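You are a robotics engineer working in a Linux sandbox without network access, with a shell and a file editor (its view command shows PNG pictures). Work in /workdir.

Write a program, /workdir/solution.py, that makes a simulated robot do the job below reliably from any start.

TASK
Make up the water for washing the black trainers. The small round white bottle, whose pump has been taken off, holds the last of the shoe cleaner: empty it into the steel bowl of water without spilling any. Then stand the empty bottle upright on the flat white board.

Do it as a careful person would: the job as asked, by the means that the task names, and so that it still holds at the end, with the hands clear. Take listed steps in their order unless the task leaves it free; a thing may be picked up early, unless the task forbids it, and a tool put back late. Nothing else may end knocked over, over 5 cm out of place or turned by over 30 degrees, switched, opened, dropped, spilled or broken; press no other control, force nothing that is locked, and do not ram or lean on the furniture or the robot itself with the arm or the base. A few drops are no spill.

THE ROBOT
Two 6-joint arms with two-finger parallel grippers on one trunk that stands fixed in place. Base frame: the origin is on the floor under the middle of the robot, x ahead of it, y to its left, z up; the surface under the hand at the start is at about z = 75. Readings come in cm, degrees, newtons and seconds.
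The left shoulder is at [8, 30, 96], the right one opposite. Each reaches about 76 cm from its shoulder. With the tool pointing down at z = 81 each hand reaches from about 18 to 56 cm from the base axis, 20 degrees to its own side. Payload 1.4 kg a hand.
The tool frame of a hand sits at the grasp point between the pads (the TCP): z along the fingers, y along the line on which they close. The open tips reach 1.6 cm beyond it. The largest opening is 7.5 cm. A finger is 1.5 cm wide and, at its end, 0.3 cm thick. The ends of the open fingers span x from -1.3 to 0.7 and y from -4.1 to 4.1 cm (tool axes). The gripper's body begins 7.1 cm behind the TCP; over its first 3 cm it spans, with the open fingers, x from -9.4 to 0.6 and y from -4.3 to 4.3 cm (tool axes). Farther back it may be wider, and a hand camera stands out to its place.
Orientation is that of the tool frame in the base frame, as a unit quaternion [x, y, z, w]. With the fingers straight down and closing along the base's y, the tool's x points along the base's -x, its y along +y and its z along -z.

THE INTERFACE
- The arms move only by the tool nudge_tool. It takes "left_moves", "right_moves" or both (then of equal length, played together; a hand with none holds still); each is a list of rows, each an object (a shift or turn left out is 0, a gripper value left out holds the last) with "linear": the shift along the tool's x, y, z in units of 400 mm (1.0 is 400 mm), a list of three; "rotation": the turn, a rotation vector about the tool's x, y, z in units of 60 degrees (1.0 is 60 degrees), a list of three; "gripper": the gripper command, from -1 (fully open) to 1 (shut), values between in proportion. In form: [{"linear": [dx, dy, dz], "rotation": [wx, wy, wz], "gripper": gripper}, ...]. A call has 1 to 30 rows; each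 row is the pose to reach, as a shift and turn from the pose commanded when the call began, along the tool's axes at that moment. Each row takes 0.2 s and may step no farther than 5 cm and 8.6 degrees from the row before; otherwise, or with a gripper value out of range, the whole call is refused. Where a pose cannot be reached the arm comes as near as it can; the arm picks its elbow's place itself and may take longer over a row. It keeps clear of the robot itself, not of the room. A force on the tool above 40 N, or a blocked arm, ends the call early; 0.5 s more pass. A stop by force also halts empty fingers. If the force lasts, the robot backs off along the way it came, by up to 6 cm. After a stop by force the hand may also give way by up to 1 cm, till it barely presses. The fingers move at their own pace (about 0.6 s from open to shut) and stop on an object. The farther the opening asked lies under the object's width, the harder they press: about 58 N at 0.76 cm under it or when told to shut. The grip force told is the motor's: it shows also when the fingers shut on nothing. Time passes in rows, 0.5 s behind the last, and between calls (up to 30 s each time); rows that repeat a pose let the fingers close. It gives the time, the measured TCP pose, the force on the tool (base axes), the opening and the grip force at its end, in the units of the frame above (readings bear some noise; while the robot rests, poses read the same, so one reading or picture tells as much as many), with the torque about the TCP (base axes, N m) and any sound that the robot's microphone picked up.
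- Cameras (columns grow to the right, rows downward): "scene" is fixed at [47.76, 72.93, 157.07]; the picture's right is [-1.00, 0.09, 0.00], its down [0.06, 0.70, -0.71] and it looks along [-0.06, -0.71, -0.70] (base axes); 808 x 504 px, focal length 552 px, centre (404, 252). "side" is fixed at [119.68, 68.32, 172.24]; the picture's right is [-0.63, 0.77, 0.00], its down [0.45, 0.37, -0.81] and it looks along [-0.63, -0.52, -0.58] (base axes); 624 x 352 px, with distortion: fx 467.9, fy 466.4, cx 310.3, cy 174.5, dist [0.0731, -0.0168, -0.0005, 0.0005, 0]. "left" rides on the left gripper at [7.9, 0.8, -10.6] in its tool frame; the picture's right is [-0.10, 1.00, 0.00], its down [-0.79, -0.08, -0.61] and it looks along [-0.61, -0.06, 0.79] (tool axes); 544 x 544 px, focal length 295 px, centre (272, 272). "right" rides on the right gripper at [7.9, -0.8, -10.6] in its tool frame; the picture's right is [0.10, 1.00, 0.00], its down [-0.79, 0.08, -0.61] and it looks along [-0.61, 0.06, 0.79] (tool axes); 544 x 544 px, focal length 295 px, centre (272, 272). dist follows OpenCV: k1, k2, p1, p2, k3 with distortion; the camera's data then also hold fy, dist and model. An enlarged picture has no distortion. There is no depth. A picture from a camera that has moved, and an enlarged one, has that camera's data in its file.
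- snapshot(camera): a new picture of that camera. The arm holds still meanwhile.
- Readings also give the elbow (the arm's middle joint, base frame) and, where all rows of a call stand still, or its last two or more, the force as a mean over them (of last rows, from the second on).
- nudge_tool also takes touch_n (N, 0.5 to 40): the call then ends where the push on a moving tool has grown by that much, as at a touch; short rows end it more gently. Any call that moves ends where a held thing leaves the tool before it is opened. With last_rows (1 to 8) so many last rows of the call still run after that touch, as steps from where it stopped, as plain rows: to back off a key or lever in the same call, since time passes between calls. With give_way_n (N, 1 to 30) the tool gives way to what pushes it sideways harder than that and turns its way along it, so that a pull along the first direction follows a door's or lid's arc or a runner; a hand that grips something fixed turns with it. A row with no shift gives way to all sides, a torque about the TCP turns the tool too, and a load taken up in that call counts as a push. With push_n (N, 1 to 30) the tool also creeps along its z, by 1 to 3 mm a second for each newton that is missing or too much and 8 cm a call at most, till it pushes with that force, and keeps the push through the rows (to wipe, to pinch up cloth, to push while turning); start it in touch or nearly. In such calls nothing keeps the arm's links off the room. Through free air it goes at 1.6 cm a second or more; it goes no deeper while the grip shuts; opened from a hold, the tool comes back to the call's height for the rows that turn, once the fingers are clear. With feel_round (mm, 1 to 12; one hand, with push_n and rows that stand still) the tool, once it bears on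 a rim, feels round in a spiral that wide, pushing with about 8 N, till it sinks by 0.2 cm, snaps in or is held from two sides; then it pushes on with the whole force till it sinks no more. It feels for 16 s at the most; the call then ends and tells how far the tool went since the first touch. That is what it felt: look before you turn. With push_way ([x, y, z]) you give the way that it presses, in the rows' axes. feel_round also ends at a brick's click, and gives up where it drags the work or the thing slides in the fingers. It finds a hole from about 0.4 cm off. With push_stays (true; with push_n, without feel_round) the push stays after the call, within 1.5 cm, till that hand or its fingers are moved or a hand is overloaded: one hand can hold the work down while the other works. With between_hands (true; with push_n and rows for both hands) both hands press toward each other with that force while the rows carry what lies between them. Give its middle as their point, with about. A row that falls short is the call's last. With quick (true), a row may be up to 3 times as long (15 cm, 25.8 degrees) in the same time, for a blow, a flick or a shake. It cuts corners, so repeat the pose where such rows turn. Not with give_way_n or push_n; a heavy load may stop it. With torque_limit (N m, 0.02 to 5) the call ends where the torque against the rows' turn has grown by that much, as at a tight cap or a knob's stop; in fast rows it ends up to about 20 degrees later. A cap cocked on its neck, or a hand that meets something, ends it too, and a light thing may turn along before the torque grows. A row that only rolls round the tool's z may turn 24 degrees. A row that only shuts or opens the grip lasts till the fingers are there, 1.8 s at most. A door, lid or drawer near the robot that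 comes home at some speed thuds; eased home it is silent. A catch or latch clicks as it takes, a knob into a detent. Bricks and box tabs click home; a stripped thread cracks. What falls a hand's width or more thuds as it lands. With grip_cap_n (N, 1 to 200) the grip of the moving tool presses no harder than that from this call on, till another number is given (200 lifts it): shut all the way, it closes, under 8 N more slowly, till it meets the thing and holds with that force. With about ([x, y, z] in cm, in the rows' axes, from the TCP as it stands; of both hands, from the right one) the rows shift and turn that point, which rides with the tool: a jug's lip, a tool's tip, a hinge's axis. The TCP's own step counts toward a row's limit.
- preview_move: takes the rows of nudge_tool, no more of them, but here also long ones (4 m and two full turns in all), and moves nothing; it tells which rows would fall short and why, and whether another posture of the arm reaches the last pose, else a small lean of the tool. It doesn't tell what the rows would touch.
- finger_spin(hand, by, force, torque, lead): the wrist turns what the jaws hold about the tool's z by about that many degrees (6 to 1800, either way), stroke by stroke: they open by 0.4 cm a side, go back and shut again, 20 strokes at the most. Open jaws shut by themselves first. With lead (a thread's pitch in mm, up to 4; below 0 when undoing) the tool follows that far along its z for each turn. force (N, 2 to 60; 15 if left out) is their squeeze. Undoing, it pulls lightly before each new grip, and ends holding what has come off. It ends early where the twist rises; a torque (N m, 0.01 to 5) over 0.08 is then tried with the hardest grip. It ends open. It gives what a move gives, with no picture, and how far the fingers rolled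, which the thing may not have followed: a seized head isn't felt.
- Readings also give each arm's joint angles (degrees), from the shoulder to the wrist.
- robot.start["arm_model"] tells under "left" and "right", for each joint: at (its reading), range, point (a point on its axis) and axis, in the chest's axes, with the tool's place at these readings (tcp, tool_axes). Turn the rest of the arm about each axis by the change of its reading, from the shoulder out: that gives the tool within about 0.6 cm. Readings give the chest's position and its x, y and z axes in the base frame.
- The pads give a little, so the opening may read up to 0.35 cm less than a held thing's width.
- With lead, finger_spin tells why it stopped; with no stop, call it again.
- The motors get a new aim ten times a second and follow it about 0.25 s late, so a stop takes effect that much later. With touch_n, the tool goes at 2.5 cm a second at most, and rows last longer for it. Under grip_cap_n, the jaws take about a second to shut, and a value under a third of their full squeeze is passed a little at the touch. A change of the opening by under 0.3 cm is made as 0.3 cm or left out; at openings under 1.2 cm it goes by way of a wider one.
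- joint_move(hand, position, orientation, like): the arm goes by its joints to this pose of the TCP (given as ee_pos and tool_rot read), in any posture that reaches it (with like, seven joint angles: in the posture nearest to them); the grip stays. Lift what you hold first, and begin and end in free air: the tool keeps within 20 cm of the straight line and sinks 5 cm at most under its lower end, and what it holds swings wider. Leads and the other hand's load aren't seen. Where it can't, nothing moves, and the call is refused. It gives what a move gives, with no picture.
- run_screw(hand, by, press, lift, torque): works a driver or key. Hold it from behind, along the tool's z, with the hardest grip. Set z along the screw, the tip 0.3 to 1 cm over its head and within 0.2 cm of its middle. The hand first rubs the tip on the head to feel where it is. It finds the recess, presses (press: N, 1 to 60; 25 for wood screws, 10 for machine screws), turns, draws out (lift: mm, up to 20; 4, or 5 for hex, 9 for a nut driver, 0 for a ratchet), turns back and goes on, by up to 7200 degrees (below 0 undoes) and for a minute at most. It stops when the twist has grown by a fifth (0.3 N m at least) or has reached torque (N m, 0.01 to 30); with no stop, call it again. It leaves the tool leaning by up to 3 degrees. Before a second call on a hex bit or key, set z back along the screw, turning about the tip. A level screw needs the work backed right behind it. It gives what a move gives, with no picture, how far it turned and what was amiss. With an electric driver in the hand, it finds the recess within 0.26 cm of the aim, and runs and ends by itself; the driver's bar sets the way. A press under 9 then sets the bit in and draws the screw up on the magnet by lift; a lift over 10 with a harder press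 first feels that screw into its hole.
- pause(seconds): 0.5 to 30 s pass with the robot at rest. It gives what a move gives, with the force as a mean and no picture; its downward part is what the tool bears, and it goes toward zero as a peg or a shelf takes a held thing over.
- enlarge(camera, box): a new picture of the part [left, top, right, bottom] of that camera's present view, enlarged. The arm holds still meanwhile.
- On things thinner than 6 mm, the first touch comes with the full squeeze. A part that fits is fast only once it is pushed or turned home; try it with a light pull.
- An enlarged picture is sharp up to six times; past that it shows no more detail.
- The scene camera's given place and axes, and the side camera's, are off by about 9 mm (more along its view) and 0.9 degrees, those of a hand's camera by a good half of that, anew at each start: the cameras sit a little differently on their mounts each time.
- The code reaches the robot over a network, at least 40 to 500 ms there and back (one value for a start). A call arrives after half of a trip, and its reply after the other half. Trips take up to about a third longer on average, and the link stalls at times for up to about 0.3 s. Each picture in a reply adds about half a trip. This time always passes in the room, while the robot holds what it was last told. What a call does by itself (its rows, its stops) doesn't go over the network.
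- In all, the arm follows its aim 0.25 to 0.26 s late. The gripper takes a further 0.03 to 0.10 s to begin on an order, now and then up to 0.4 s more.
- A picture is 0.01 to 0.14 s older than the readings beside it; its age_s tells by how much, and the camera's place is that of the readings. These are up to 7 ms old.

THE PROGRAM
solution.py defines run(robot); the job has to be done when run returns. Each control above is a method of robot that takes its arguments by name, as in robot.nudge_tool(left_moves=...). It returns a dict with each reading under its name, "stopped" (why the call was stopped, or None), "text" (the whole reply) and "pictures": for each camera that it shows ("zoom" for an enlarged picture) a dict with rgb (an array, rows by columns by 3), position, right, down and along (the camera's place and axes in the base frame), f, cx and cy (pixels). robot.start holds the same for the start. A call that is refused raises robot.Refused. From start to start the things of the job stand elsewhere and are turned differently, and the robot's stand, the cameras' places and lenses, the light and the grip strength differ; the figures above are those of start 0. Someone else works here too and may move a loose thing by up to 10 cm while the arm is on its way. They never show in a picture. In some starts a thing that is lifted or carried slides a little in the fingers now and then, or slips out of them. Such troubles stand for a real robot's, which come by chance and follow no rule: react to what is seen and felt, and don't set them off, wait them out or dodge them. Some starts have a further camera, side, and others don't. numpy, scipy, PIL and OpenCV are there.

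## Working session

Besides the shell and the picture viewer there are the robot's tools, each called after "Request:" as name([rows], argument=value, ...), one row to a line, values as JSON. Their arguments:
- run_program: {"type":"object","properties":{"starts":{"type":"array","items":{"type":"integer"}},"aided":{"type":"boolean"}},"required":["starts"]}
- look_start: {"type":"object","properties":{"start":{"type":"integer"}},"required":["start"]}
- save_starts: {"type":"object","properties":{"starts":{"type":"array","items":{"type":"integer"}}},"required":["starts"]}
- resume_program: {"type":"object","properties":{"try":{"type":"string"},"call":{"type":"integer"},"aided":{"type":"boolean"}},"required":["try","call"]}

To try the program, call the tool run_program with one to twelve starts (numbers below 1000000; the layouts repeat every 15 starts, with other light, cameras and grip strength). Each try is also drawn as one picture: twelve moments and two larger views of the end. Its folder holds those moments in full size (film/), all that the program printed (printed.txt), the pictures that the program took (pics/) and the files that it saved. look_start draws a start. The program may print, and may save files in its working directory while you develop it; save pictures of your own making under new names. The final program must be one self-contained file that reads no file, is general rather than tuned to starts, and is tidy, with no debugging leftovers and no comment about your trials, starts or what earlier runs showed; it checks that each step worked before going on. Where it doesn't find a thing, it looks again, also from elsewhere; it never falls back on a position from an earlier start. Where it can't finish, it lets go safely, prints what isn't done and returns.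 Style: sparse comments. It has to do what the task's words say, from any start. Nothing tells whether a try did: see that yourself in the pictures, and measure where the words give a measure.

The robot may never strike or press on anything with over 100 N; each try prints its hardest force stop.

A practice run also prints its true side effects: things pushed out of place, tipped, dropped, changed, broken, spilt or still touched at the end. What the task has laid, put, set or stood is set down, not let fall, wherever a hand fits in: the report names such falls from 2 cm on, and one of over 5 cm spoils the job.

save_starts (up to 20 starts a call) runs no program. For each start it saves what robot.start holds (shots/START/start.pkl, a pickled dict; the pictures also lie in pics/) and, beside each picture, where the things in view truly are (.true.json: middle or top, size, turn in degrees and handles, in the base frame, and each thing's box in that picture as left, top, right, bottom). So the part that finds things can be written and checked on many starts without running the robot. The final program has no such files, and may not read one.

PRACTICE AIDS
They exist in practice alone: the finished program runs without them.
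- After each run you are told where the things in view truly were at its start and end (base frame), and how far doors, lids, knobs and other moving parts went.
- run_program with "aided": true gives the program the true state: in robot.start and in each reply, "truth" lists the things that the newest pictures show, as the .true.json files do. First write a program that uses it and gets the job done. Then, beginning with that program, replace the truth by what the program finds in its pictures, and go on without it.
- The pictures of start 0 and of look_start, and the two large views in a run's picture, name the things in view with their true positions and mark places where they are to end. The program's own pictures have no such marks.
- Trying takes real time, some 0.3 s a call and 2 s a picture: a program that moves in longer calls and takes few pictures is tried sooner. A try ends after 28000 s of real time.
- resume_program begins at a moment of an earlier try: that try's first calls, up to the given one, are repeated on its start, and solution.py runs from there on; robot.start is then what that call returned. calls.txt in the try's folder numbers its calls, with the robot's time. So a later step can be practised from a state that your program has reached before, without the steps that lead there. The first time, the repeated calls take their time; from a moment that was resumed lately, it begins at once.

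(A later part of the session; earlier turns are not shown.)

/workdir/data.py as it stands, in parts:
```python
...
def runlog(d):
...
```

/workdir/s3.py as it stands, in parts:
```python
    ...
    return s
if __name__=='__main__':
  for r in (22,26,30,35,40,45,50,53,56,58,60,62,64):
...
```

```bash
cd /workdir && cat src/d_arm.py src/aided_job.py src/dev_log.py lib.py data.py mm.py
```

```text
# ---------------------------------------------------------------- motion

class Arm:
    """One arm. Every move is sent as steps from the measured pose."""

    def __init__(self, robot, side, readings):
        self.robot, self.side, self.readings = robot, side, readings

    def read(self, name):
        return self.readings[f"{self.side}_{name}"]

    @property
    def tcp(self):
        return np.array(self.read("ee_pos"))

    @property
    def axes(self):
        return Rotation.from_quat(self.read("tool_rot")).as_matrix()

    @property
    def joints(self):
        return inverse(self.side, self.tcp, self.axes)

    def balls(self):
        return forward(self.side, self.joints)[2]

    def send(self, rows, **options):
        reply = self.robot.nudge_tool(**{f"{self.side}_moves": rows}, **options)
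        self.readings.update(reply)
        return reply["stopped"] is None

    def follow(self, points, axes, cm, degrees, **options):
        """Ease along a finely sampled path at no more than cm and degrees per row; False if stopped."""
        turns = Rotation.from_matrix(axes)
        effort = np.maximum(np.linalg.norm(np.diff(points, axis=0), axis=1) / cm,
                            np.degrees((turns[:-1].inv() * turns[1:]).magnitude()) / degrees)
        clock = np.r_[0, np.cumsum(effort + 1e-6)]
        n = int(clock[-1] * 1.3) + 1
        for part in np.array_split(np.arange(n), -(-n // 30)):
            t = np.arange(1, len(part) + 1) / len(part)
            t = (part[0] + len(part) * (t - 0.3 * np.sin(2 * np.pi * t) / (2 * np.pi))) / n
            t = np.clip(t, 0, 1) * clock[-1]
            shifts = (np.stack([np.interp(t, clock, p) for p in points.T], 1) - self.tcp) @ self.axes
            spins = (Rotation.from_matrix(self.axes).inv() * Slerp(clock, turns)(t)).as_rotvec(degrees=True)
            rows = [{"linear": (s / 40).tolist(), "rotation": (w / 60).tolist()} for s, w in zip(shifts, spins)]
            if not self.send(rows, **options):
                return False
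            if np.linalg.norm(self.tcp - [np.interp(t[-1], clock, p) for p in points.T]) > 3:
                return False
        return True

    def line(self, tcp, axes=None, cm=2.0, degrees=4.0, **options):
        axes = self.axes if axes is None else axes
        return self.follow(np.array([self.tcp, tcp]), np.array([self.axes, axes]), cm, degrees, **options)

    def through(self, postures, cm=3.0, degrees=6.0):
        q = np.vstack([self.joints, postures])
        t = np.linspace(0, len(q) - 1, 20 * len(q))
        points, axes, _ = forward(self.side, np.stack([np.interp(t, np.arange(len(q)), j) for j in q.T], 1))
        return self.follow(points, axes, cm, degrees)

    def settle(self, tcp, axes, within=0.3):
        """Take up the sag of the soft joints."""
        for _ in range(3):
            if np.linalg.norm(self.tcp - tcp) < within or not self.line(tcp, axes, cm=1.0):
                break

    def travel(self, goal, held=None, cm=3.0):
        """Go to a posture by the joints, arching over whatever stands on the table."""
        t = np.linspace(0, 1, 21)[:, None]
        for arch in range(0, 60, 4):
            path = self.joints + t * (goal - self.joints) - 4 * t * (1 - t) * arch * np.array([0, 1, 0, 0, 0, 0])
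            tcp, axes, balls = forward(self.side, path)
            low = (balls[..., 2] - BALL_RADII)[:, :-3].min(1)
            if held is not None:
                low = np.minimum(low, bottle_balls(tcp, axes, held)[..., 2].min(1) - BODY_R)
            if low.min() > min(low[0] - 0.3, low[-1] - 0.3, TABLE + 14):
                break
        return self.through(path[1:], cm)

    def squeeze(self):
        self.send([{"gripper": 1.0}], grip_cap_n=GRIP_N)
        for _ in range(6):
            before = self.read("width")
            self.send([{"gripper": 1.0}] * 3)
            if abs(self.read("width") - before) < 0.05:
                break

    def release(self):
        for _ in range(4):
            self.send([{"gripper": -1.0}] * 2)
            if self.read("width") > 7.2:
                break


def project(c,P):
    d=np.asarray(P,float)-c['position']; z=d@c['along']
    return np.stack([c['cx']+c['f']*(d@c['right'])/z,c['cy']+c['f']*(d@c['down'])/z],-1)
def zoom(robot,cam,P,half):
    c=robot.start['pictures'][cam]; u=project(c,P); h=half*c['f']/((np.array(P)-c['position'])@c['along'])
    H,W=c['rgb'].shape[:2]
    return robot.enlarge(camera=cam,box=[int(max(0,u[0]-h)),int(max(0,u[1]-h)),int(min(W,u[0]+h)),int(min(H,u[1]+h))])
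def upright_options(side,spots,z,bowl,lift):
    az=np.arange(-180,180,4.0)
    axes=np.broadcast_to(grip_axes(az),(len(spots),len(az),3,3))
    score=np.full(axes.shape[:2],99.0)
    for dz in (0,lift):
        q=inverse(side,at_height(spots,z+dz)[:,None]+0*axes[...,0],axes)
        room=clearance(forward(side,q)[2],BALL_RADII,bowl).min(-1)
        score=np.minimum(score,np.minimum(joint_room(q).min(-1)/4,room))
    return az,score,q
def run(robot):
    rd=dict(robot.start); T={}
    def snap(cam,tag):
        robot.tag=tag; r=robot.snapshot(camera=cam)
        for t in r['truth']: T[t['name'].split()[-1]]=t
        return r
    A,L=Arm(robot,'right',rd),Arm(robot,'left',rd)
    for a in (A,L): a.line(a.tcp+[0,0,9],cm=3)
    L.travel(np.array([60,-25,95,85,0,0.])); A.travel(np.array([-45,-25,95,85,0,0.]))
    snap('scene','survey')
    if 'side' in robot.start['pictures']: snap('side','survey')
    robot.tag='survey'; zoom(robot,'scene',[42,-22,81],22)
    for _ in range(3):
        b=np.array(T['bottle']['centre']);bowl=np.array(T['bowl']['centre'])
        az,sc,q=upright_options('right',b[None],TABLE+GRIP_H,bowl,11)
        k=np.argmax(np.minimum(sc[0],3)+0.1*sc[0]+1.0*(q[0,:,5]<0)*(sc[0]>1.8)); R=grip_axes(az[k]); print('grasp az',az[k],sc[0,k],q[0,k])
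        A.travel(q[0,k]); g=at_height(b,TABLE+GRIP_H); A.settle(g+[0,0,11],R); snap('right','hover'); snap('scene','hover')
        if np.linalg.norm(b-T['bottle']['centre'])<0.5: break
    A.line(g+[0,0,5],R,cm=1.2); snap('right','mid')
    A.line(g,R,cm=1.0); A.settle(g,R); snap('right','at')
    A.squeeze()
    A.line(g+[0,0,14],R,cm=1.5); snap('right','lifted')
    u=R.T@UP; held=(u*(BOTTLE_H-GRIP_H),u); sign=np.sign(A.joints[5])
    for _ in range(3):
        bowl=np.array(T['bowl']['centre'])
        path,tilt,miss,h,room=plan_pour('right',sign,held,bowl,np.arange(55,136,8))
        A.travel(path[0],held,cm=2); snap('right','prepour'); snap('scene','prepour')
        if np.linalg.norm(bowl-T['bowl']['centre'])<0.5: break
    A.through(path[1:6],cm=1,degrees=3); snap('right','pour95')
    A.through(path[6:],cm=1,degrees=3)
    rd.update(robot.pause(seconds=4)); snap('right','drained')
    A.through(path[::-1][1:])
    for _ in range(3):
        bd=T['board'];c=np.array(bd['centre']);e=heading(np.array([bd['yaw'],bd['yaw']+90]))
        loc=np.array([(x,y) for x in np.arange(-10.5,10.6,1.5) for y in np.arange(-5,5.1,1.25)]);spots=c+loc@e
        z=TABLE+BOARD_H+GRIP_H
        az,sc,q=upright_options('right',spots,z,bowl,8)
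        val=np.where(sc>1.2,np.minimum(sc,2.5)*3-np.linalg.norm(loc,axis=1)[:,None]+2*(np.sign(q[...,5])==sign),-99)
        i,k=np.unravel_index(np.argmax(val),val.shape); R=grip_axes(az[k]); g=at_height(spots[i],z); print('place',loc[i],g,az[k],sc[i,k],q[i,k])
        A.travel(q[i,k],held); snap('right','preplace'); snap('scene','preplace')
        if np.linalg.norm(c-T['board']['centre'])<0.5: break
    A.line(g+[0,0,1.5],R,cm=1); snap('right','low')
    for _ in range(6): A.line(A.tcp-[0,0,0.5],cm=0.3)
    A.release(); A.line(A.tcp+[0,0,11],cm=1.2); snap('right','above')
    A.travel(np.array([-45,-25,95,85,0,0.])); snap('scene','end')
import pickle as _pk, builtins as _bi
_f=[]
def print(*a,**k):
    _f.append(' '.join(str(x) for x in a))
    if not _f[-1].startswith((' ','grasp','place ')): _bi.print(*a,**k)
class _Log:
    def __init__(s,r):
        s._r=r; s.start=r.start; s.Refused=r.Refused; s.rd={k:v for k,v in r.start.items() if k not in('pictures','text','arm_model')}; s.log=[]; s.tag='start'; s.n=0
        for c,p in r.start['pictures'].items(): s.log.append(dict(tag='start',cam=c,n=0,file=f'000_{c}.png',rd=dict(s.rd)))
    def __getattr__(s,name):
        def f(**kw):
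            import sys
            r=getattr(s._r,name)(**kw); s.n+=1
            s.rd.update({k:v for k,v in r.items() if k not in('pictures','text')})
            fr=sys._getframe(1); st=[]
            while fr and fr.f_code.co_name not in('run','_run'): st.append(fr.f_code.co_name); fr=fr.f_back
            where='>'.join(st[::-1])
            b=[t for t in r.get('truth',[]) if 'bottle' in t['name']]
            bt=f" B={b[0]['centre']} tilt {b[0]['tilt']}" if b else ''
            if r.get('pictures'):
                for c,p in r['pictures'].items(): s.log.append(dict(tag=s.tag,where=where,cam=kw['camera'],zoom=c=='zoom',n=s.n,pic={k:v for k,v in p.items() if k!='rgb'},rd=dict(s.rd)))
                print(f'  #{s.n} pic {kw} {s.tag} {where}{bt}')
            elif 't' in r:
                h='left' if 'left_moves' in kw else 'right'
                ex=[l for l in r['text'].split('\n') if not l.startswith(('left','right','chest','t:'))]
                print(f"  #{s.n} t={r['t']} {h[0]} {where} n={len(kw.get(h+'_moves',[]))} p={r[h+'_ee_pos']} F={r[h+'_wrist_force']} w={r[h+'_width']} g={r[h+'_grip_force']}{bt}",ex if ex else '')
            return r
        return f
_run=run
def run(robot):
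    np.set_printoptions(suppress=True,precision=2,linewidth=200)
    r=_Log(robot)
    try: _run(r)
    finally: _pk.dump(r.log,open('log.pkl','wb')); open('trace.txt','w').write('\n'.join(_f)+'\n')
import numpy as np, cv2, json, pickle, glob
def load(png):
    c=json.load(open(png[:-4]+'.json'))
    c={k:(np.array(v) if isinstance(v,list) else v) for k,v in c.items()}
    c['rgb']=cv2.imread(png)[:,:,::-1].copy()
    return c
def project(c,P):
    d=np.asarray(P,float)-c['position']
    z=d@c['along']; x=d@c['right']/z; y=d@c['down']/z
    if 'dist' in c:
        k1,k2,p1,p2,k3=c['dist']; r2=x*x+y*y; g=1+k1*r2+k2*r2*r2+k3*r2**3
        x,y=x*g+2*p1*x*y+p2*(r2+2*x*x), y*g+p1*(r2+2*y*y)+2*p2*x*y
    return np.stack([c['cx']+c['f']*x,c['cy']+c.get('fy',c['f'])*y],-1)
def ray(c,u,v):
    d=c['along']+c['right']*(u-c['cx'])/c['f']+c['down']*(v-c['cy'])/c.get('fy',c['f'])
    return d/np.linalg.norm(d)
def onz(c,u,v,z):
    d=ray(c,u,v); return c['position']+d*(z-c['position'][2])/d[2]
def truth(i):
    T={}
    for f in glob.glob(f'/workdir/shots/{i}/pics/*.true.json'):
        for t in json.load(open(f))['things']: T[t['name']]=t
    return T
def start(i): return pickle.load(open(f'/workdir/shots/{i}/start.pkl','rb'))
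def circ(c,r,z,n=60):
    a=np.linspace(0,2*np.pi,n,endpoint=False)
    return np.stack([c[0]+r*np.cos(a),c[1]+r*np.sin(a),np.full(n,z)],1)
from lib import *
import os
def runlog(d):
    log=pickle.load(open(d+'/log.pkl','rb'))
    fs=sorted(glob.glob(d+'/pics/*.png')); fs=[f for f in fs if not os.path.basename(f).startswith('000_')]
    k=0
    for e in log:
        if 'file' in e: e['file']=d+'/pics/'+e['file']; e['zoom']=False; e['where']=''
        else:
            e['file']=fs[k] if k<len(fs) else None; k+=1
    return log
def tr(e,name):
    for t in e['rd'].get('truth',[]):
        if name in t['name']: return t
import sys,glob,cv2,numpy as np,os
# usage: mm.py run pattern cols width [first last]
run,pat,cols,w=sys.argv[1],sys.argv[2],int(sys.argv[3]),int(sys.argv[4])
fs=sorted(f for p in pat.split(',') for f in glob.glob(f'runs/{run}*/pics/*{p}*.png'))
if len(sys.argv)>5: fs=[f for f in fs if int(sys.argv[5])<=int(os.path.basename(f)[:3])<=int(sys.argv[6])]
ims=[]
for f in fs:
    im=cv2.imread(f); im=cv2.resize(im,(w,int(w*im.shape[0]/im.shape[1])),interpolation=cv2.INTER_AREA)
    cv2.putText(im,os.path.basename(f)[:3],(3,18),0,.6,(0,255,255),2); ims.append(im)
H=max(i.shape[0] for i in ims)
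ims=[cv2.copyMakeBorder(i,0,H-i.shape[0],0,0,0) for i in ims]
while len(ims)%cols: ims.append(np.zeros_like(ims[0]))
cv2.imwrite('v/m.png',np.vstack([np.hstack(ims[i:i+cols]) for i in range(0,len(ims),cols)]))
```

```bash
cd /workdir && ls runs/006_start0 runs/006_start0/pics runs/006_start0/film; cat runs/006_start0/trace.txt | cut -c1-260
```

```text
runs/006_start0:
calls.txt
film
film.png
log.pkl
pics
printed.txt
solution.py
trace.txt

runs/006_start0/film:
00_0s.png
01_10s.png
02_19s.png
03_28s.png
04_35s.png
05_42s.png
06_48s.png
07_64s.png
08_69s.png
09_79s.png
10_87s.png
11_92s.png

runs/006_start0/pics:
000_left.json
000_left.png
000_right.json
000_right.png
000_scene.json
000_scene.png
000_side.json
000_side.png
006_scene.json
006_scene.png
007_side.json
007_side.png
008_zoom.json
008_zoom.png
013_right.json
013_right.png
014_scene.json
014_scene.png
016_right.json
016_right.png
018_right.json
018_right.png
025_right.json
025_right.png
028_right.json
028_right.png
029_scene.json
029_scene.png
032_right.json
032_right.png
036_right.json
036_right.png
040_right.json
040_right.png
041_scene.json
041_scene.png
043_right.json
043_right.png
054_right.json
054_right.png
058_scene.json
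058_scene.png
  #1 t=1.5 r line>follow>send n=4 p=[39.46, -30.02, 96.93] F=[-1.1, 0.4, -2.6] w=7.51 g=0.0 B=[31.7, -21.3, 81.2] tilt 0 
  #2 t=3.0 l line>follow>send n=4 p=[39.52, 29.99, 97.07] F=[-0.2, -0.5, -2.5] w=7.51 g=0.0 B=[31.7, -21.3, 81.2] tilt 0 
  #3 t=6.7 l travel>through>follow>send n=15 p=[16.47, 47.97, 105.25] F=[2.5, 2.0, 2.6] w=7.51 g=0.1 B=[31.7, -21.3, 81.2] tilt 0 
  #4 t=10.1 r travel>through>follow>send n=13 p=[20.49, -44.55, 105.37] F=[2.0, 0.0, 1.1] w=7.51 g=0.0 B=[31.7, -21.3, 81.2] tilt 0 
  #5 pic {'camera': 'scene'} survey snap B=[31.7, -21.3, 81.2] tilt 0
  #6 pic {'camera': 'side'} survey snap B=[31.7, -21.3, 81.2] tilt 0
  #7 pic {'camera': 'scene', 'box': [291, 96, 491, 296]} survey zoom B=[31.7, -21.3, 81.2] tilt 0
grasp az -76.0 3.0 [ 43.84  18.38  93.73  87.77  30.65 -54.66]
  #8 t=15.2 r travel>through>follow>send n=17 p=[29.02, -36.15, 99.03] F=[-0.4, -1.3, 0.3] w=7.51 g=0.0 B=[31.7, -21.3, 81.2] tilt 0 
  #9 t=19.3 r travel>through>follow>send n=17 p=[31.37, -21.45, 93.57] F=[-1.1, -1.7, 0.1] w=7.51 g=0.0 B=[31.7, -21.3, 81.2] tilt 0 
  #10 t=20.2 r settle>line>follow>send n=1 p=[31.69, -21.36, 93.63] F=[-2.1, -2.3, 1.2] w=7.51 g=0.0 B=[31.7, -21.3, 81.2] tilt 0 
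  #11 pic {'camera': 'right'} hover snap B=[31.7, -21.3, 81.2] tilt 0
  #12 pic {'camera': 'scene'} hover snap B=[31.7, -21.3, 81.2] tilt 0
  #13 t=22.9 r line>follow>send n=7 p=[31.85, -21.09, 88.1] F=[-0.5, -0.9, 1.9] w=7.51 g=0.1 B=[31.7, -21.3, 81.2] tilt 0 
  #14 pic {'camera': 'right'} mid snap B=[31.7, -21.3, 81.2] tilt 0
  #15 t=25.4 r line>follow>send n=7 p=[31.73, -21.29, 82.82] F=[-1.1, 0.1, 1.6] w=7.51 g=0.2 B=[31.7, -21.3, 81.2] tilt 0 
  #16 pic {'camera': 'right'} at snap B=[31.7, -21.3, 81.2] tilt 0
  #17 t=28.4 r squeeze>send n=1 p=[31.67, -21.45, 82.65] F=[0.6, 0.5, 0.8] w=4.39 g=3.6 B=[31.2, -21.5, 81.2] tilt 0 
  #18 t=30.3 r squeeze>send n=3 p=[31.67, -21.47, 82.66] F=[-0.4, -0.2, 0.7] w=3.56 g=9.0 B=[31.3, -21.5, 81.3] tilt 4 
  #19 t=31.6 r squeeze>send n=3 p=[31.67, -21.48, 82.66] F=[-1.8, -0.3, 0.9] w=3.56 g=9.0 B=[31.3, -21.5, 81.3] tilt 4 
  #20 t=35.0 r line>follow>send n=13 p=[31.74, -21.4, 96.24] F=[0.9, 0.3, -3.3] w=3.58 g=8.4 B=[31.3, -21.4, 94.5] tilt 4 
  #21 pic {'camera': 'right'} lifted snap B=[31.3, -21.4, 94.5] tilt 4
  #22 t=41.6 r travel>through>follow>send n=27 p=[64.38, 0.26, 94.47] F=[2.7, 3.2, 0.2] w=3.58 g=8.7 B=[64.3, 1.5, 94.9] tilt 57 
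  #23 pic {'camera': 'right'} prepour snap B=[64.3, 1.5, 94.9] tilt 57
  #24 pic {'camera': 'scene'} prepour snap B=[64.3, 1.5, 94.9] tilt 57
  #25 t=48.2 r through>follow>send n=26 p=[68.0, 0.68, 91.55] F=[-5.1, -2.8, 1.2] w=3.58 g=8.2 B=[68.0, 1.8, 92.5] tilt 96 
  #26 pic {'camera': 'right'} pour95 snap B=[68.0, 1.8, 92.5] tilt 96
  #27 t=53.2 r through>follow>send n=20 p=[67.02, -1.57, 99.85] F=[5.5, 3.1, -0.5] w=3.58 g=7.8 B=[66.3, -0.9, 101.7] tilt 135 
  #28 t=57.9 r  n=0 p=[66.94, -1.58, 99.97] F=[1.1, -0.2, 0.5] w=3.58 g=7.8 B=[66.2, -1.0, 101.9] tilt 135 
  #29 pic {'camera': 'right'} drained snap B=[66.2, -1.0, 101.9] tilt 135
  #30 t=63.5 r through>follow>send n=23 p=[64.9, 0.0, 91.99] F=[-5.9, -4.5, -2.2] w=3.58 g=7.8 B=[65.5, 0.2, 92.5] tilt 54 
place [3. 5.] [32.72 20.49 85.  ] 124.0 2.3774798514858375 [ 49.14  64.83  16.41  88.02 -34.57 108.49]
  #31 t=68.0 r travel>through>follow>send n=23 p=[50.8, 8.73, 91.75] F=[-1.5, 0.3, -0.3] w=2.41 g=0.0 B=[50.8, 7.4, 79.3] tilt 116 ['stopped in row 18 (right hand): the held thing left the tool; the commanded pose is now the measured one']
  #32 pic {'camera': 'right'} preplace snap B=[50.8, 7.4, 79.3] tilt 116
  #33 pic {'camera': 'scene'} preplace snap B=[50.6, 7.5, 79.3] tilt 116
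  #34 t=71.2 r line>follow>send n=21 p=[47.27, 10.25, 89.63] F=[3.5, 1.5, -0.7] w=0.0 g=0.2 B=[50.6, 7.5, 79.3] tilt 116 
  #35 pic {'camera': 'right'} low snap B=[50.6, 7.5, 79.3] tilt 116
  #36 t=72.8 r line>follow>send n=3 p=[47.53, 10.48, 89.67] F=[-2.1, -2.3, -1.6] w=0.0 g=0.1 B=[50.6, 7.5, 79.3] tilt 116 
  #37 t=74.1 r line>follow>send n=3 p=[47.57, 10.52, 89.57] F=[-3.4, -3.3, -1.4] w=0.0 g=0.1 B=[50.6, 7.5, 79.3] tilt 116 
  #38 t=75.4 r line>follow>send n=3 p=[47.58, 10.55, 89.63] F=[-3.1, -3.0, 0.3] w=0.0 g=0.2 B=[50.6, 7.5, 79.3] tilt 116 
  #39 t=76.7 r line>follow>send n=3 p=[47.71, 10.67, 89.55] F=[-2.7, -3.3, 0.4] w=0.0 g=0.0 B=[50.6, 7.5, 79.3] tilt 116 
  #40 t=78.1 r line>follow>send n=3 p=[47.67, 10.65, 89.03] F=[-0.4, -0.5, 1.2] w=0.0 g=0.2 B=[50.6, 7.5, 79.3] tilt 116 
  #41 t=79.4 r line>follow>send n=3 p=[47.68, 10.67, 88.61] F=[-0.5, -1.1, 1.2] w=0.0 g=0.0 B=[50.6, 7.5, 79.3] tilt 116 
  #42 t=80.9 r release>send n=2 p=[47.69, 10.67, 88.6] F=[-1.1, -1.7, 0.9] w=7.49 g=0.1 B=[50.6, 7.5, 79.3] tilt 116 
  #43 t=82.6 r line>follow>send n=12 p=[47.77, 10.72, 91.41] F=[2.2, 1.5, 0.9] w=7.49 g=0.1 B=[50.6, 7.5, 79.3] tilt 116 
  #44 pic {'camera': 'right'} above snap B=[50.6, 7.5, 79.3] tilt 116
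  #45 t=87.2 r travel>through>follow>send n=18 p=[50.71, -25.64, 104.09] F=[1.5, 1.2, -0.8] w=7.49 g=0.0 B=[50.6, 7.5, 79.3] tilt 116 
  #46 t=91.4 r travel>through>follow>send n=17 p=[20.89, -44.88, 105.49] F=[3.3, -0.3, 3.3] w=7.49 g=0.0 B=[50.6, 7.5, 79.3] tilt 116 
  #47 pic {'camera': 'scene'} end snap B=[50.6, 7.5, 79.3] tilt 116
```

View /workdir/runs/006_start0/film.png

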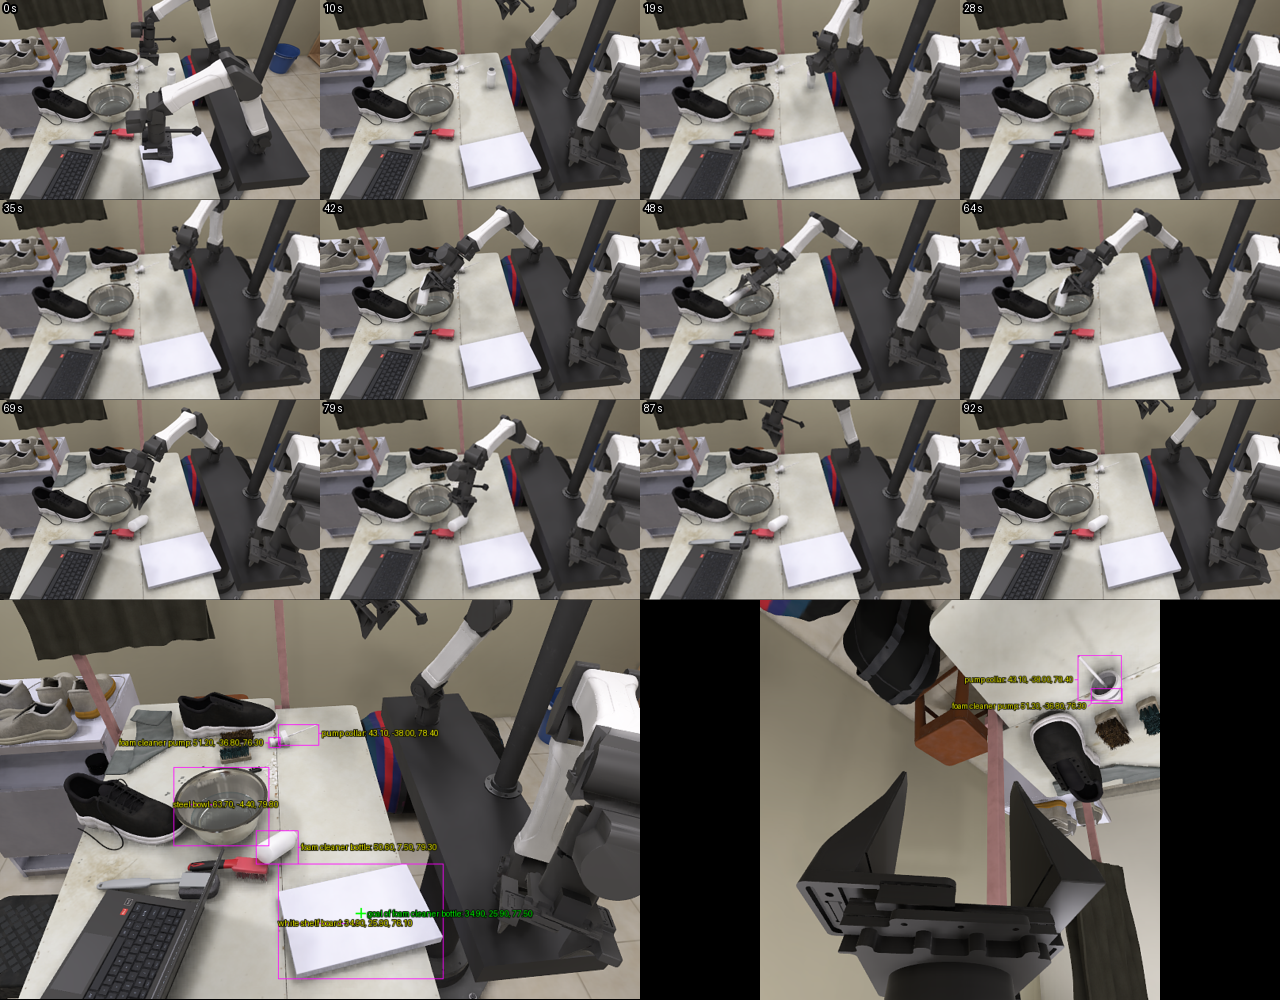

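```bash
cd /workdir && for s in 1 2 3 6 7 8 10 11 12 13 14; do echo "== $s"; grep -E "^  #" runs/006_start$s/trace.txt | grep -v " pic " | sed -E 's/ F=\[[^]]*\]//; s/>follow>send//; s/>through//' | awk 'NR>8' | grep -E "squeeze|travel|through|release" | cut -c1-170 | awk '{print}' | head -12; done | head -150
```

```text
== 1
  #16 t=25.8 r squeeze>send n=1 p=[44.77, -31.14, 82.74] w=3.92 g=6.9 B=[44.7, -31.1, 81.2] tilt 0 
  #17 t=27.5 r squeeze>send n=3 p=[44.77, -31.15, 82.76] w=3.67 g=9.1 B=[44.6, -31.1, 81.2] tilt 0 
  #18 t=28.7 r squeeze>send n=3 p=[44.77, -31.15, 82.76] w=3.67 g=9.5 B=[44.6, -31.1, 81.2] tilt 0 
  #21 t=38.4 r travel n=28 p=[69.86, -0.06, 94.76] w=3.53 g=10.6 B=[69.9, 1.2, 94.4] tilt 55 
  #24 t=44.3 r through n=25 p=[72.42, 1.25, 92.24] w=3.53 g=10.0 B=[72.7, 2.9, 93.0] tilt 98 
  #26 t=49.3 r through n=21 p=[72.2, -1.43, 98.57] w=3.53 g=9.7 B=[72.1, -0.5, 100.5] tilt 136 
  #29 t=59.2 r through n=23 p=[70.13, -0.17, 92.64] w=3.53 g=9.5 B=[70.2, 1.1, 92.2] tilt 56 
  #30 t=63.3 r travel n=16 p=[39.71, 3.39, 94.24] w=3.49 g=9.4 B=[39.5, 4.0, 91.7] tilt 5 
  #41 t=75.2 r release>send n=2 p=[39.26, 2.71, 83.69] w=7.49 g=0.0 B=[39.5, 3.4, 83.4] tilt 0 
  #44 t=83.2 r travel n=21 p=[39.84, -32.47, 102.61] w=7.49 g=0.0 B=[39.5, 3.4, 83.4] tilt 0 
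  #45 t=88.0 r travel n=21 p=[20.42, -44.94, 104.73] w=7.49 g=0.0 B=[39.5, 3.4, 83.4] tilt 0 
== 2
  #16 t=31.4 r squeeze>send n=1 p=[35.33, -28.75, 82.63] w=4.33 g=3.0 B=[35.8, -28.6, 81.2] tilt 0 
  #17 t=32.9 r squeeze>send n=3 p=[35.33, -28.79, 82.64] w=3.63 g=7.0 B=[35.8, -28.6, 81.2] tilt 0 
  #18 t=34.4 r squeeze>send n=3 p=[35.33, -28.79, 82.64] w=3.63 g=7.8 B=[35.8, -28.6, 81.2] tilt 0 
  #21 t=42.9 r travel n=16 p=[54.13, -15.0, 97.47] w=3.63 g=7.6 B=[54.5, -13.9, 96.2] tilt 35 
  #22 t=46.8 r travel n=15 p=[70.18, 0.46, 93.87] w=3.65 g=8.3 B=[70.4, 1.9, 92.4] tilt 53 
  #25 t=53.7 r through n=24 p=[72.23, 1.28, 91.94] w=3.63 g=7.9 B=[72.9, 3.1, 91.6] tilt 94 
  #27 t=59.7 r through n=22 p=[72.21, -1.53, 98.47] w=3.63 g=7.7 B=[73.0, -0.3, 99.1] tilt 134 
  #30 t=70.9 r through n=23 p=[70.12, -0.12, 92.86] w=3.63 g=7.9 B=[70.3, 1.5, 91.2] tilt 53 
  #31 t=74.9 r travel n=14 p=[44.92, 9.03, 94.5] w=3.63 g=7.5 B=[44.9, 9.2, 92.5] tilt 1 
  #42 t=90.8 r release>send n=2 p=[45.16, 9.26, 84.53] w=7.5 g=0.1 B=[45.2, 9.3, 83.4] tilt 0 
  #45 t=100.6 r travel n=23 p=[45.18, -34.18, 104.95] w=7.5 g=0.0 B=[45.2, 9.3, 83.4] tilt 0 
  #46 t=105.9 r travel n=22 p=[20.37, -44.54, 104.94] w=7.5 g=0.1 B=[45.2, 9.3, 83.4] tilt 0 
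== 3
  #16 t=29.3 r squeeze>send n=1 p=[39.54, -20.36, 82.62] w=4.18 g=8.1 B=[40.0, -20.1, 81.2] tilt 0 
  #17 t=30.7 r squeeze>send n=3 p=[39.55, -20.46, 82.63] w=3.61 g=7.1 B=[40.0, -20.1, 81.2] tilt 0 
  #18 t=32.1 r squeeze>send n=3 p=[39.55, -20.46, 82.63] w=3.61 g=8.3 B=[40.0, -20.1, 81.2] tilt 0 
  #21 t=41.8 r travel n=25 p=[69.67, 0.31, 94.76] w=3.61 g=8.1 B=[69.6, 2.1, 92.5] tilt 55 
  #24 t=48.3 r through n=24 p=[72.56, 0.78, 92.11] w=3.61 g=8.1 B=[73.5, 2.8, 91.4] tilt 96 
  #26 t=53.7 r through n=21 p=[72.23, -1.56, 98.35] w=3.61 g=7.6 B=[73.6, -0.3, 98.7] tilt 135 
  #29 t=64.5 r through n=23 p=[70.09, -0.05, 93.16] w=3.61 g=7.9 B=[70.1, 1.6, 90.8] tilt 55 
  #30 t=68.5 r travel n=15 p=[39.46, 5.73, 93.38] w=3.61 g=8.1 B=[39.6, 5.4, 91.5] tilt 0 
  #41 t=82.4 r release>send n=2 p=[39.28, 5.46, 84.68] w=7.49 g=0.0 B=[39.4, 5.1, 83.4] tilt 0 
  #44 t=91.3 r travel n=22 p=[40.53, -33.05, 103.13] w=7.49 g=0.1 B=[39.4, 5.1, 83.4] tilt 0 
  #45 t=96.4 r travel n=21 p=[20.29, -44.63, 104.89] w=7.49 g=0.1 B=[39.4, 5.1, 83.4] tilt 0 
== 6
  #17 t=26.2 r squeeze>send n=1 p=[47.72, -19.27, 82.43] w=4.28 g=5.4 B=[48.0, -19.1, 81.2] tilt 0 
  #18 t=27.4 r squeeze>send n=3 p=[47.66, -19.15, 82.44] w=3.65 g=10.9 B=[48.0, -19.1, 81.2] tilt 0 
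  #19 t=28.6 r squeeze>send n=3 p=[47.69, -19.25, 82.45] w=3.59 g=8.7 B=[48.0, -19.1, 81.2] tilt 0 
  #20 t=29.8 r squeeze>send n=3 p=[47.69, -19.25, 82.45] w=3.59 g=8.7 B=[48.0, -19.1, 81.2] tilt 0 
  #23 t=37.7 r travel n=19 p=[69.96, -4.77, 94.75] w=3.59 g=8.4 B=[70.2, -3.4, 94.3] tilt 54 
  #26 t=43.5 r through n=25 p=[73.16, -4.66, 91.84] w=3.59 g=8.7 B=[73.8, -3.5, 92.0] tilt 96 
  #28 t=48.0 r through n=19 p=[72.34, -6.51, 98.76] w=3.59 g=8.5 B=[72.8, -5.7, 99.7] tilt 134 
  #31 t=57.7 r through n=22 p=[70.42, -5.32, 92.95] w=3.59 g=8.8 B=[70.9, -4.2, 92.4] tilt 55 
  #32 t=61.6 r travel n=15 p=[40.49, 3.66, 93.9] w=3.59 g=8.5 B=[40.7, 4.0, 92.4] tilt 1 
  #43 t=73.5 r release>send n=2 p=[40.42, 3.42, 84.83] w=7.49 g=0.1 B=[40.6, 3.7, 83.4] tilt 0 
  #46 t=81.4 r travel n=21 p=[40.66, -33.12, 102.75] w=7.49 g=0.0 B=[40.6, 3.7, 83.4] tilt 0 
  #47 t=86.3 r travel n=21 p=[20.4, -44.52, 104.96] w=7.49 g=0.1 B=[40.6, 3.7, 83.4] tilt 0 
== 7
  #17 t=26.1 r squeeze>send n=1 p=[39.83, -22.41, 82.52] w=3.89 g=9.7 B=[40.0, -22.2, 81.2] tilt 0 
  #18 t=27.2 r squeeze>send n=3 p=[39.82, -22.36, 82.52] w=3.66 g=8.3 B=[40.0, -22.2, 81.2] tilt 0 
  #19 t=28.4 r squeeze>send n=3 p=[39.82, -22.36, 82.52] w=3.66 g=7.8 B=[40.0, -22.2, 81.2] tilt 0 
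  #22 t=37.7 r travel n=26 p=[69.78, 0.32, 94.72] w=3.55 g=9.1 B=[69.5, 1.5, 92.1] tilt 54 
  #25 t=43.2 r through n=24 p=[72.44, 0.87, 91.99] w=3.55 g=9.4 B=[73.1, 2.3, 90.9] tilt 94 
  #27 t=48.1 r through n=21 p=[72.09, -1.53, 98.55] w=3.55 g=9.2 B=[73.4, -0.7, 98.2] tilt 133 
  #30 t=57.9 r through n=23 p=[70.24, -0.1, 93.01] w=3.55 g=9.0 B=[70.1, 0.7, 90.3] tilt 53 
  #31 t=62.0 r travel n=16 p=[39.44, 15.11, 94.27] w=3.55 g=9.3 B=[39.5, 13.8, 91.4] tilt 6 
  #42 t=73.1 r release>send n=2 p=[39.42, 14.88, 84.35] w=7.51 g=0.1 B=[40.0, 13.6, 83.4] tilt 0 
  #45 t=81.5 r travel n=24 p=[45.31, -31.49, 104.38] w=7.51 g=0.0 B=[40.0, 13.6, 83.4] tilt 0 
  #46 t=86.7 r travel n=23 p=[20.56, -44.46, 104.87] w=7.51 g=0.1 B=[40.0, 13.6, 83.4] tilt 0 
== 8
  #16 t=29.0 r squeeze>send n=1 p=[49.34, -21.49, 82.6] w=4.37 g=3.3 B=[49.1, -21.5, 81.2] tilt 0 
  #17 t=30.5 r squeeze>send n=3 p=[49.31, -21.51, 82.61] w=3.69 g=7.4 B=[49.1, -21.5, 81.2] tilt 1 
  #18 t=31.9 r squeeze>send n=3 p=[49.31, -21.51, 82.61] w=3.56 g=8.7 B=[49.1, -21.5, 81.2] tilt 1 
  #19 t=33.3 r squeeze>send n=3 p=[49.31, -21.51, 82.61] w=3.56 g=8.2 B=[49.1, -21.5, 81.2] tilt 1 
  #22 t=42.8 r travel n=23 p=[74.06, 0.06, 94.74] w=3.56 g=9.1 B=[73.8, 1.2, 93.7] tilt 56 
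  #25 t=48.4 r through n=20 p=[76.96, 0.98, 92.61] w=3.56 g=9.1 B=[77.1, 2.2, 92.3] tilt 96 
  #27 t=53.6 r through n=20 p=[76.43, -0.79, 99.6] w=3.56 g=8.7 B=[76.5, 0.3, 100.3] tilt 135 
  #30 t=63.7 r through n=20 p=[74.45, -0.31, 92.78] w=3.56 g=8.7 B=[74.3, 0.6, 91.6] tilt 57 
  #31 t=67.7 r travel n=14 p=[48.25, 7.27, 93.85] w=3.56 g=8.7 B=[47.8, 7.0, 92.2] tilt 1 
  #42 t=81.5 r release>send n=2 p=[48.45, 7.19, 84.98] w=7.46 g=0.1 B=[48.2, 7.3, 83.4] tilt 0 
  #45 t=90.5 r travel n=23 p=[44.97, -35.69, 105.24] w=7.46 g=0.0 B=[48.2, 7.3, 83.4] tilt 0 
  #46 t=95.7 r travel n=22 p=[20.48, -44.74, 105.08] w=7.46 g=0.2 B=[48.2, 7.3, 83.4] tilt 0 
== 10
  #16 t=27.8 r squeeze>send n=1 p=[49.42, -29.23, 82.6] w=4.3 g=6.9 B=[49.7, -29.2, 81.2] tilt 1 
  #17 t=29.6 r squeeze>send n=3 p=[49.35, -29.37, 82.57] w=3.65 g=9.0 B=[49.7, -29.2, 81.2] tilt 1 
  #18 t=30.9 r squeeze>send n=3 p=[49.36, -29.37, 82.57] w=3.65 g=9.3 B=[49.7, -29.2, 81.2] tilt 1 
  #21 t=40.5 r travel n=25 p=[70.06, -0.17, 95.12] w=3.67 g=9.5 B=[70.5, 0.7, 93.5] tilt 54 
  #24 t=46.6 r through n=24 p=[72.25, 1.28, 91.93] w=3.67 g=9.2 B=[73.1, 2.4, 91.1] tilt 94 
  #26 t=51.9 r through n=21 p=[72.24, -1.57, 98.05] w=3.65 g=9.0 B=[73.4, -0.8, 97.8] tilt 132 
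  #29 t=62.2 r through n=23 p=[70.21, 0.13, 93.54] w=3.65 g=9.0 B=[70.6, 1.0, 91.7] tilt 55 
  #30 t=66.6 r travel n=17 p=[37.18, 10.15, 93.82] w=3.65 g=9.1 B=[37.5, 9.9, 91.9] tilt 1 
  #41 t=79.7 r release>send n=2 p=[37.27, 10.07, 84.82] w=7.45 g=0.0 B=[37.7, 9.8, 83.4] tilt 0 
  #44 t=88.5 r travel n=23 p=[42.21, -31.65, 103.4] w=7.45 g=0.0 B=[37.7, 9.8, 83.4] tilt 0 
  #45 t=93.6 r travel n=22 p=[20.32, -44.74, 105.1] w=7.45 g=0.1 B=[37.7, 9.8, 83.4] tilt 0 
== 11
  #16 t=25.3 r squeeze>send n=1 p=[54.63, -25.13, 82.53] w=4.26 g=4.2 B=[54.5, -25.1, 81.2] tilt 0 
  #17 t=26.7 r squeeze>send n=3 p=[54.68, -25.15, 82.58] w=3.61 g=9.2 B=[54.5, -25.1, 81.2] tilt 0 
  #18 t=27.9 r squeeze>send n=3 p=[54.64, -25.15, 82.55] w=3.58 g=9.1 B=[54.5, -25.1, 81.2] tilt 0 
  #21 t=36.1 r travel n=21 p=[75.33, -5.35, 94.3] w=3.58 g=9.6 B=[75.4, -4.8, 92.1] tilt 55 
  #24 t=42.0 r through n=24 p=[77.43, -3.87, 92.46] w=3.58 g=8.6 B=[77.5, -3.0, 91.1] tilt 93 
  #26 t=47.4 r through n=23 p=[77.45, -6.97, 98.19] w=3.58 g=9.0 B=[78.5, -6.3, 97.5] tilt 131 
  #29 t=57.2 r through n=23 p=[75.56, -4.93, 94.07] w=3.58 g=8.7 B=[75.5, -4.2, 91.7] tilt 54 
  #30 t=61.4 r travel n=16 p=[46.59, 9.13, 93.25] w=3.58 g=8.8 B=[46.5, 8.2, 90.9] tilt 3 
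  #41 t=72.6 r release>send n=2 p=[46.48, 9.13, 84.52] w=7.48 g=0.1 B=[46.7, 8.1, 83.4] tilt 0 
  #44 t=80.9 r travel n=23 p=[46.41, -34.39, 105.82] w=7.48 g=0.1 B=[46.7, 8.1, 83.4] tilt 0 
  #45 t=85.9 r travel n=22 p=[20.23, -44.44, 104.98] w=7.48 g=0.1 B=[46.7, 8.1, 83.4] tilt 0 
== 12
  #16 t=31.6 r squeeze>send n=1 p=[32.49, -19.74, 82.63] w=3.83 g=6.8 B=[33.0, -19.4, 81.2] tilt 0 
  #17 t=33.1 r squeeze>send n=3 p=[32.49, -19.74, 82.63] w=3.65 g=7.4 B=[33.0, -19.4, 81.2] tilt 0 
  #18 t=34.5 r squeeze>send n=3 p=[32.49, -19.74, 82.63] w=3.65 g=7.6 B=[33.0, -19.4, 81.2] tilt 0 
  #21 t=45.3 r travel n=29 p=[69.79, 0.11, 94.36] w=3.65 g=8.0 B=[70.5, 1.9, 93.2] tilt 52 
  #24 t=52.0 r through n=24 p=[72.46, 0.92, 92.1] w=3.65 g=7.3 B=[73.7, 2.7, 92.0] tilt 93 
  #26 t=57.6 r through n=21 p=[72.19, -1.48, 98.37] w=3.65 g=7.4 B=[73.4, -0.2, 99.3] tilt 132 
  #29 t=68.5 r through n=23 p=[70.23, 0.09, 93.8] w=3.65 g=7.7 B=[71.1, 1.7, 92.6] tilt 53 
  #30 t=73.3 r travel n=18 p=[35.87, 17.46, 93.96] w=3.52 g=8.8 B=[36.4, 18.0, 91.6] tilt 3 
  #41 t=88.2 r release>send n=2 p=[36.05, 17.63, 85.05] w=7.5 g=0.1 B=[36.8, 18.0, 83.4] tilt 0 
  #44 t=97.7 r travel n=24 p=[46.29, -28.55, 104.84] w=7.5 g=0.0 B=[36.8, 18.0, 83.4] tilt 0 
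  #45 t=103.4 r travel n=24 p=[20.37, -44.73, 105.02] w=7.5 g=0.1 B=[36.8, 18.0, 83.4] tilt 0 
== 13
  #16 t=29.5 r squeeze>send n=1 p=[47.6, -28.23, 82.75] w=3.63 g=11.3 B=[46.9, -28.4, 81.3] tilt 6 
  #17 t=30.9 r squeeze>send n=3 p=[47.6, -28.26, 82.74] w=3.58 g=7.8 B=[46.9, -28.4, 81.3] tilt 6 
  #20 t=40.6 r travel n=25 p=[70.08, -0.07, 95.16] w=3.58 g=8.6 B=[69.2, 0.9, 96.2] tilt 60 
  #23 t=47.0 r through n=24 p=[72.39, 1.17, 92.34] w=3.58 g=8.5 B=[71.5, 2.4, 94.5] tilt 98 
  #25 t=52.4 r through n=21 p=[72.19, -1.67, 99.01] w=3.58 g=8.4 B=[70.7, -1.0, 102.6] tilt 135 
  #28 t=63.0 r through n=23 p=[70.15, 0.11, 92.5] w=3.58 g=7.7 B=[69.4, 1.4, 93.5] tilt 59 
  #29 t=67.6 r travel n=16 p=[38.13, 9.67, 94.09] w=3.58 g=8.4 B=[37.2, 10.9, 92.2] tilt 10 
  #40 t=81.4 r release>send n=2 p=[38.39, 9.99, 84.77] w=7.48 g=0.1 B=[38.1, 11.8, 83.4] tilt 0 
  #43 t=90.4 r travel n=23 p=[42.45, -31.97, 103.51] w=7.48 g=0.1 B=[38.0, 11.7, 83.4] tilt 0 
  #44 t=95.6 r travel n=22 p=[20.36, -44.71, 105.11] w=7.48 g=0.0 B=[38.0, 11.7, 83.4] tilt 0 
== 14
  #16 t=26.8 r squeeze>send n=1 p=[39.44, -12.08, 82.61] w=4.22 g=4.9 B=[39.0, -12.3, 81.2] tilt 0 
  #17 t=28.5 r squeeze>send n=3 p=[39.5, -12.08, 82.63] w=3.57 g=9.2 B=[39.0, -12.2, 81.2] tilt 2 
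  #18 t=29.7 r squeeze>send n=3 p=[39.49, -12.08, 82.63] w=3.57 g=9.0 B=[39.0, -12.3, 81.2] tilt 2 
  #21 t=38.7 r travel n=24 p=[69.58, 5.47, 94.87] w=3.57 g=10.3 B=[69.0, 6.2, 94.8] tilt 56 
  #24 t=44.3 r through n=23 p=[71.63, 6.02, 91.57] w=3.54 g=9.1 B=[71.4, 7.2, 92.2] tilt 96 
  #26 t=49.5 r through n=22 p=[71.97, 3.62, 98.76] w=3.54 g=8.6 B=[71.7, 4.2, 99.8] tilt 135 
  #29 t=59.5 r through n=23 p=[69.84, 5.28, 92.95] w=3.54 g=9.0 B=[69.9, 5.7, 92.8] tilt 57 
  #30 t=63.6 r travel n=16 p=[39.75, 15.57, 94.51] w=3.54 g=8.7 B=[39.8, 15.7, 93.1] tilt 5 
  #41 t=75.6 r release>send n=2 p=[39.88, 15.78, 84.25] w=7.45 g=0.1 B=[40.2, 16.0, 83.4] tilt 0 
  #44 t=84.3 r travel n=24 p=[46.58, -31.2, 104.99] w=7.45 g=0.1 B=[40.2, 16.0, 83.4] tilt 0 
  #45 t=89.5 r travel n=23 p=[20.25, -44.52, 105.1] w=7.45 g=0.0 B=[40.2, 16.0, 83.4] tilt 0 
```

```bash
cd /workdir && cat > m1.py <<'E'
from data import *
import sys
def tile(ims,cols,w,out='v/m.png'):
    ims=[cv2.resize(im,(w,int(w*im.shape[0]/im.shape[1])),interpolation=cv2.INTER_AREA) for im in ims]
    H=max(i.shape[0] for i in ims)
    ims=[cv2.copyMakeBorder(i,0,H-i.shape[0],0,0,0) for i in ims]
    while len(ims)%cols: ims.append(np.zeros_like(ims[0]))
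    cv2.imwrite(out,np.vstack([np.hstack(ims[i:i+cols]) for i in range(0,len(ims),cols)]))
def rundirs(*pre):
    return sorted([d for p in pre for d in glob.glob(f'runs/{p}*')],key=lambda d:int(d.split('start')[1]))
if __name__=='__main__':
    tag,cam,zoom,cols,w=sys.argv[1],sys.argv[2],int(sys.argv[3]),int(sys.argv[4]),int(sys.argv[5])
    ims=[]
    for d in rundirs(*(sys.argv[6:] or ['005','006'])):
        for e in runlog(d):
            if e['tag']==tag and e['cam']==cam and e['zoom']==bool(zoom):
                im=cv2.imread(e['file']); cv2.putText(im,d.split('start')[1],(5,30),0,1,(0,255,255),2); ims.append(im)
    tile(ims,cols,w)
E
python m1.py survey scene 0 3 640
```

```text
(no output)
```

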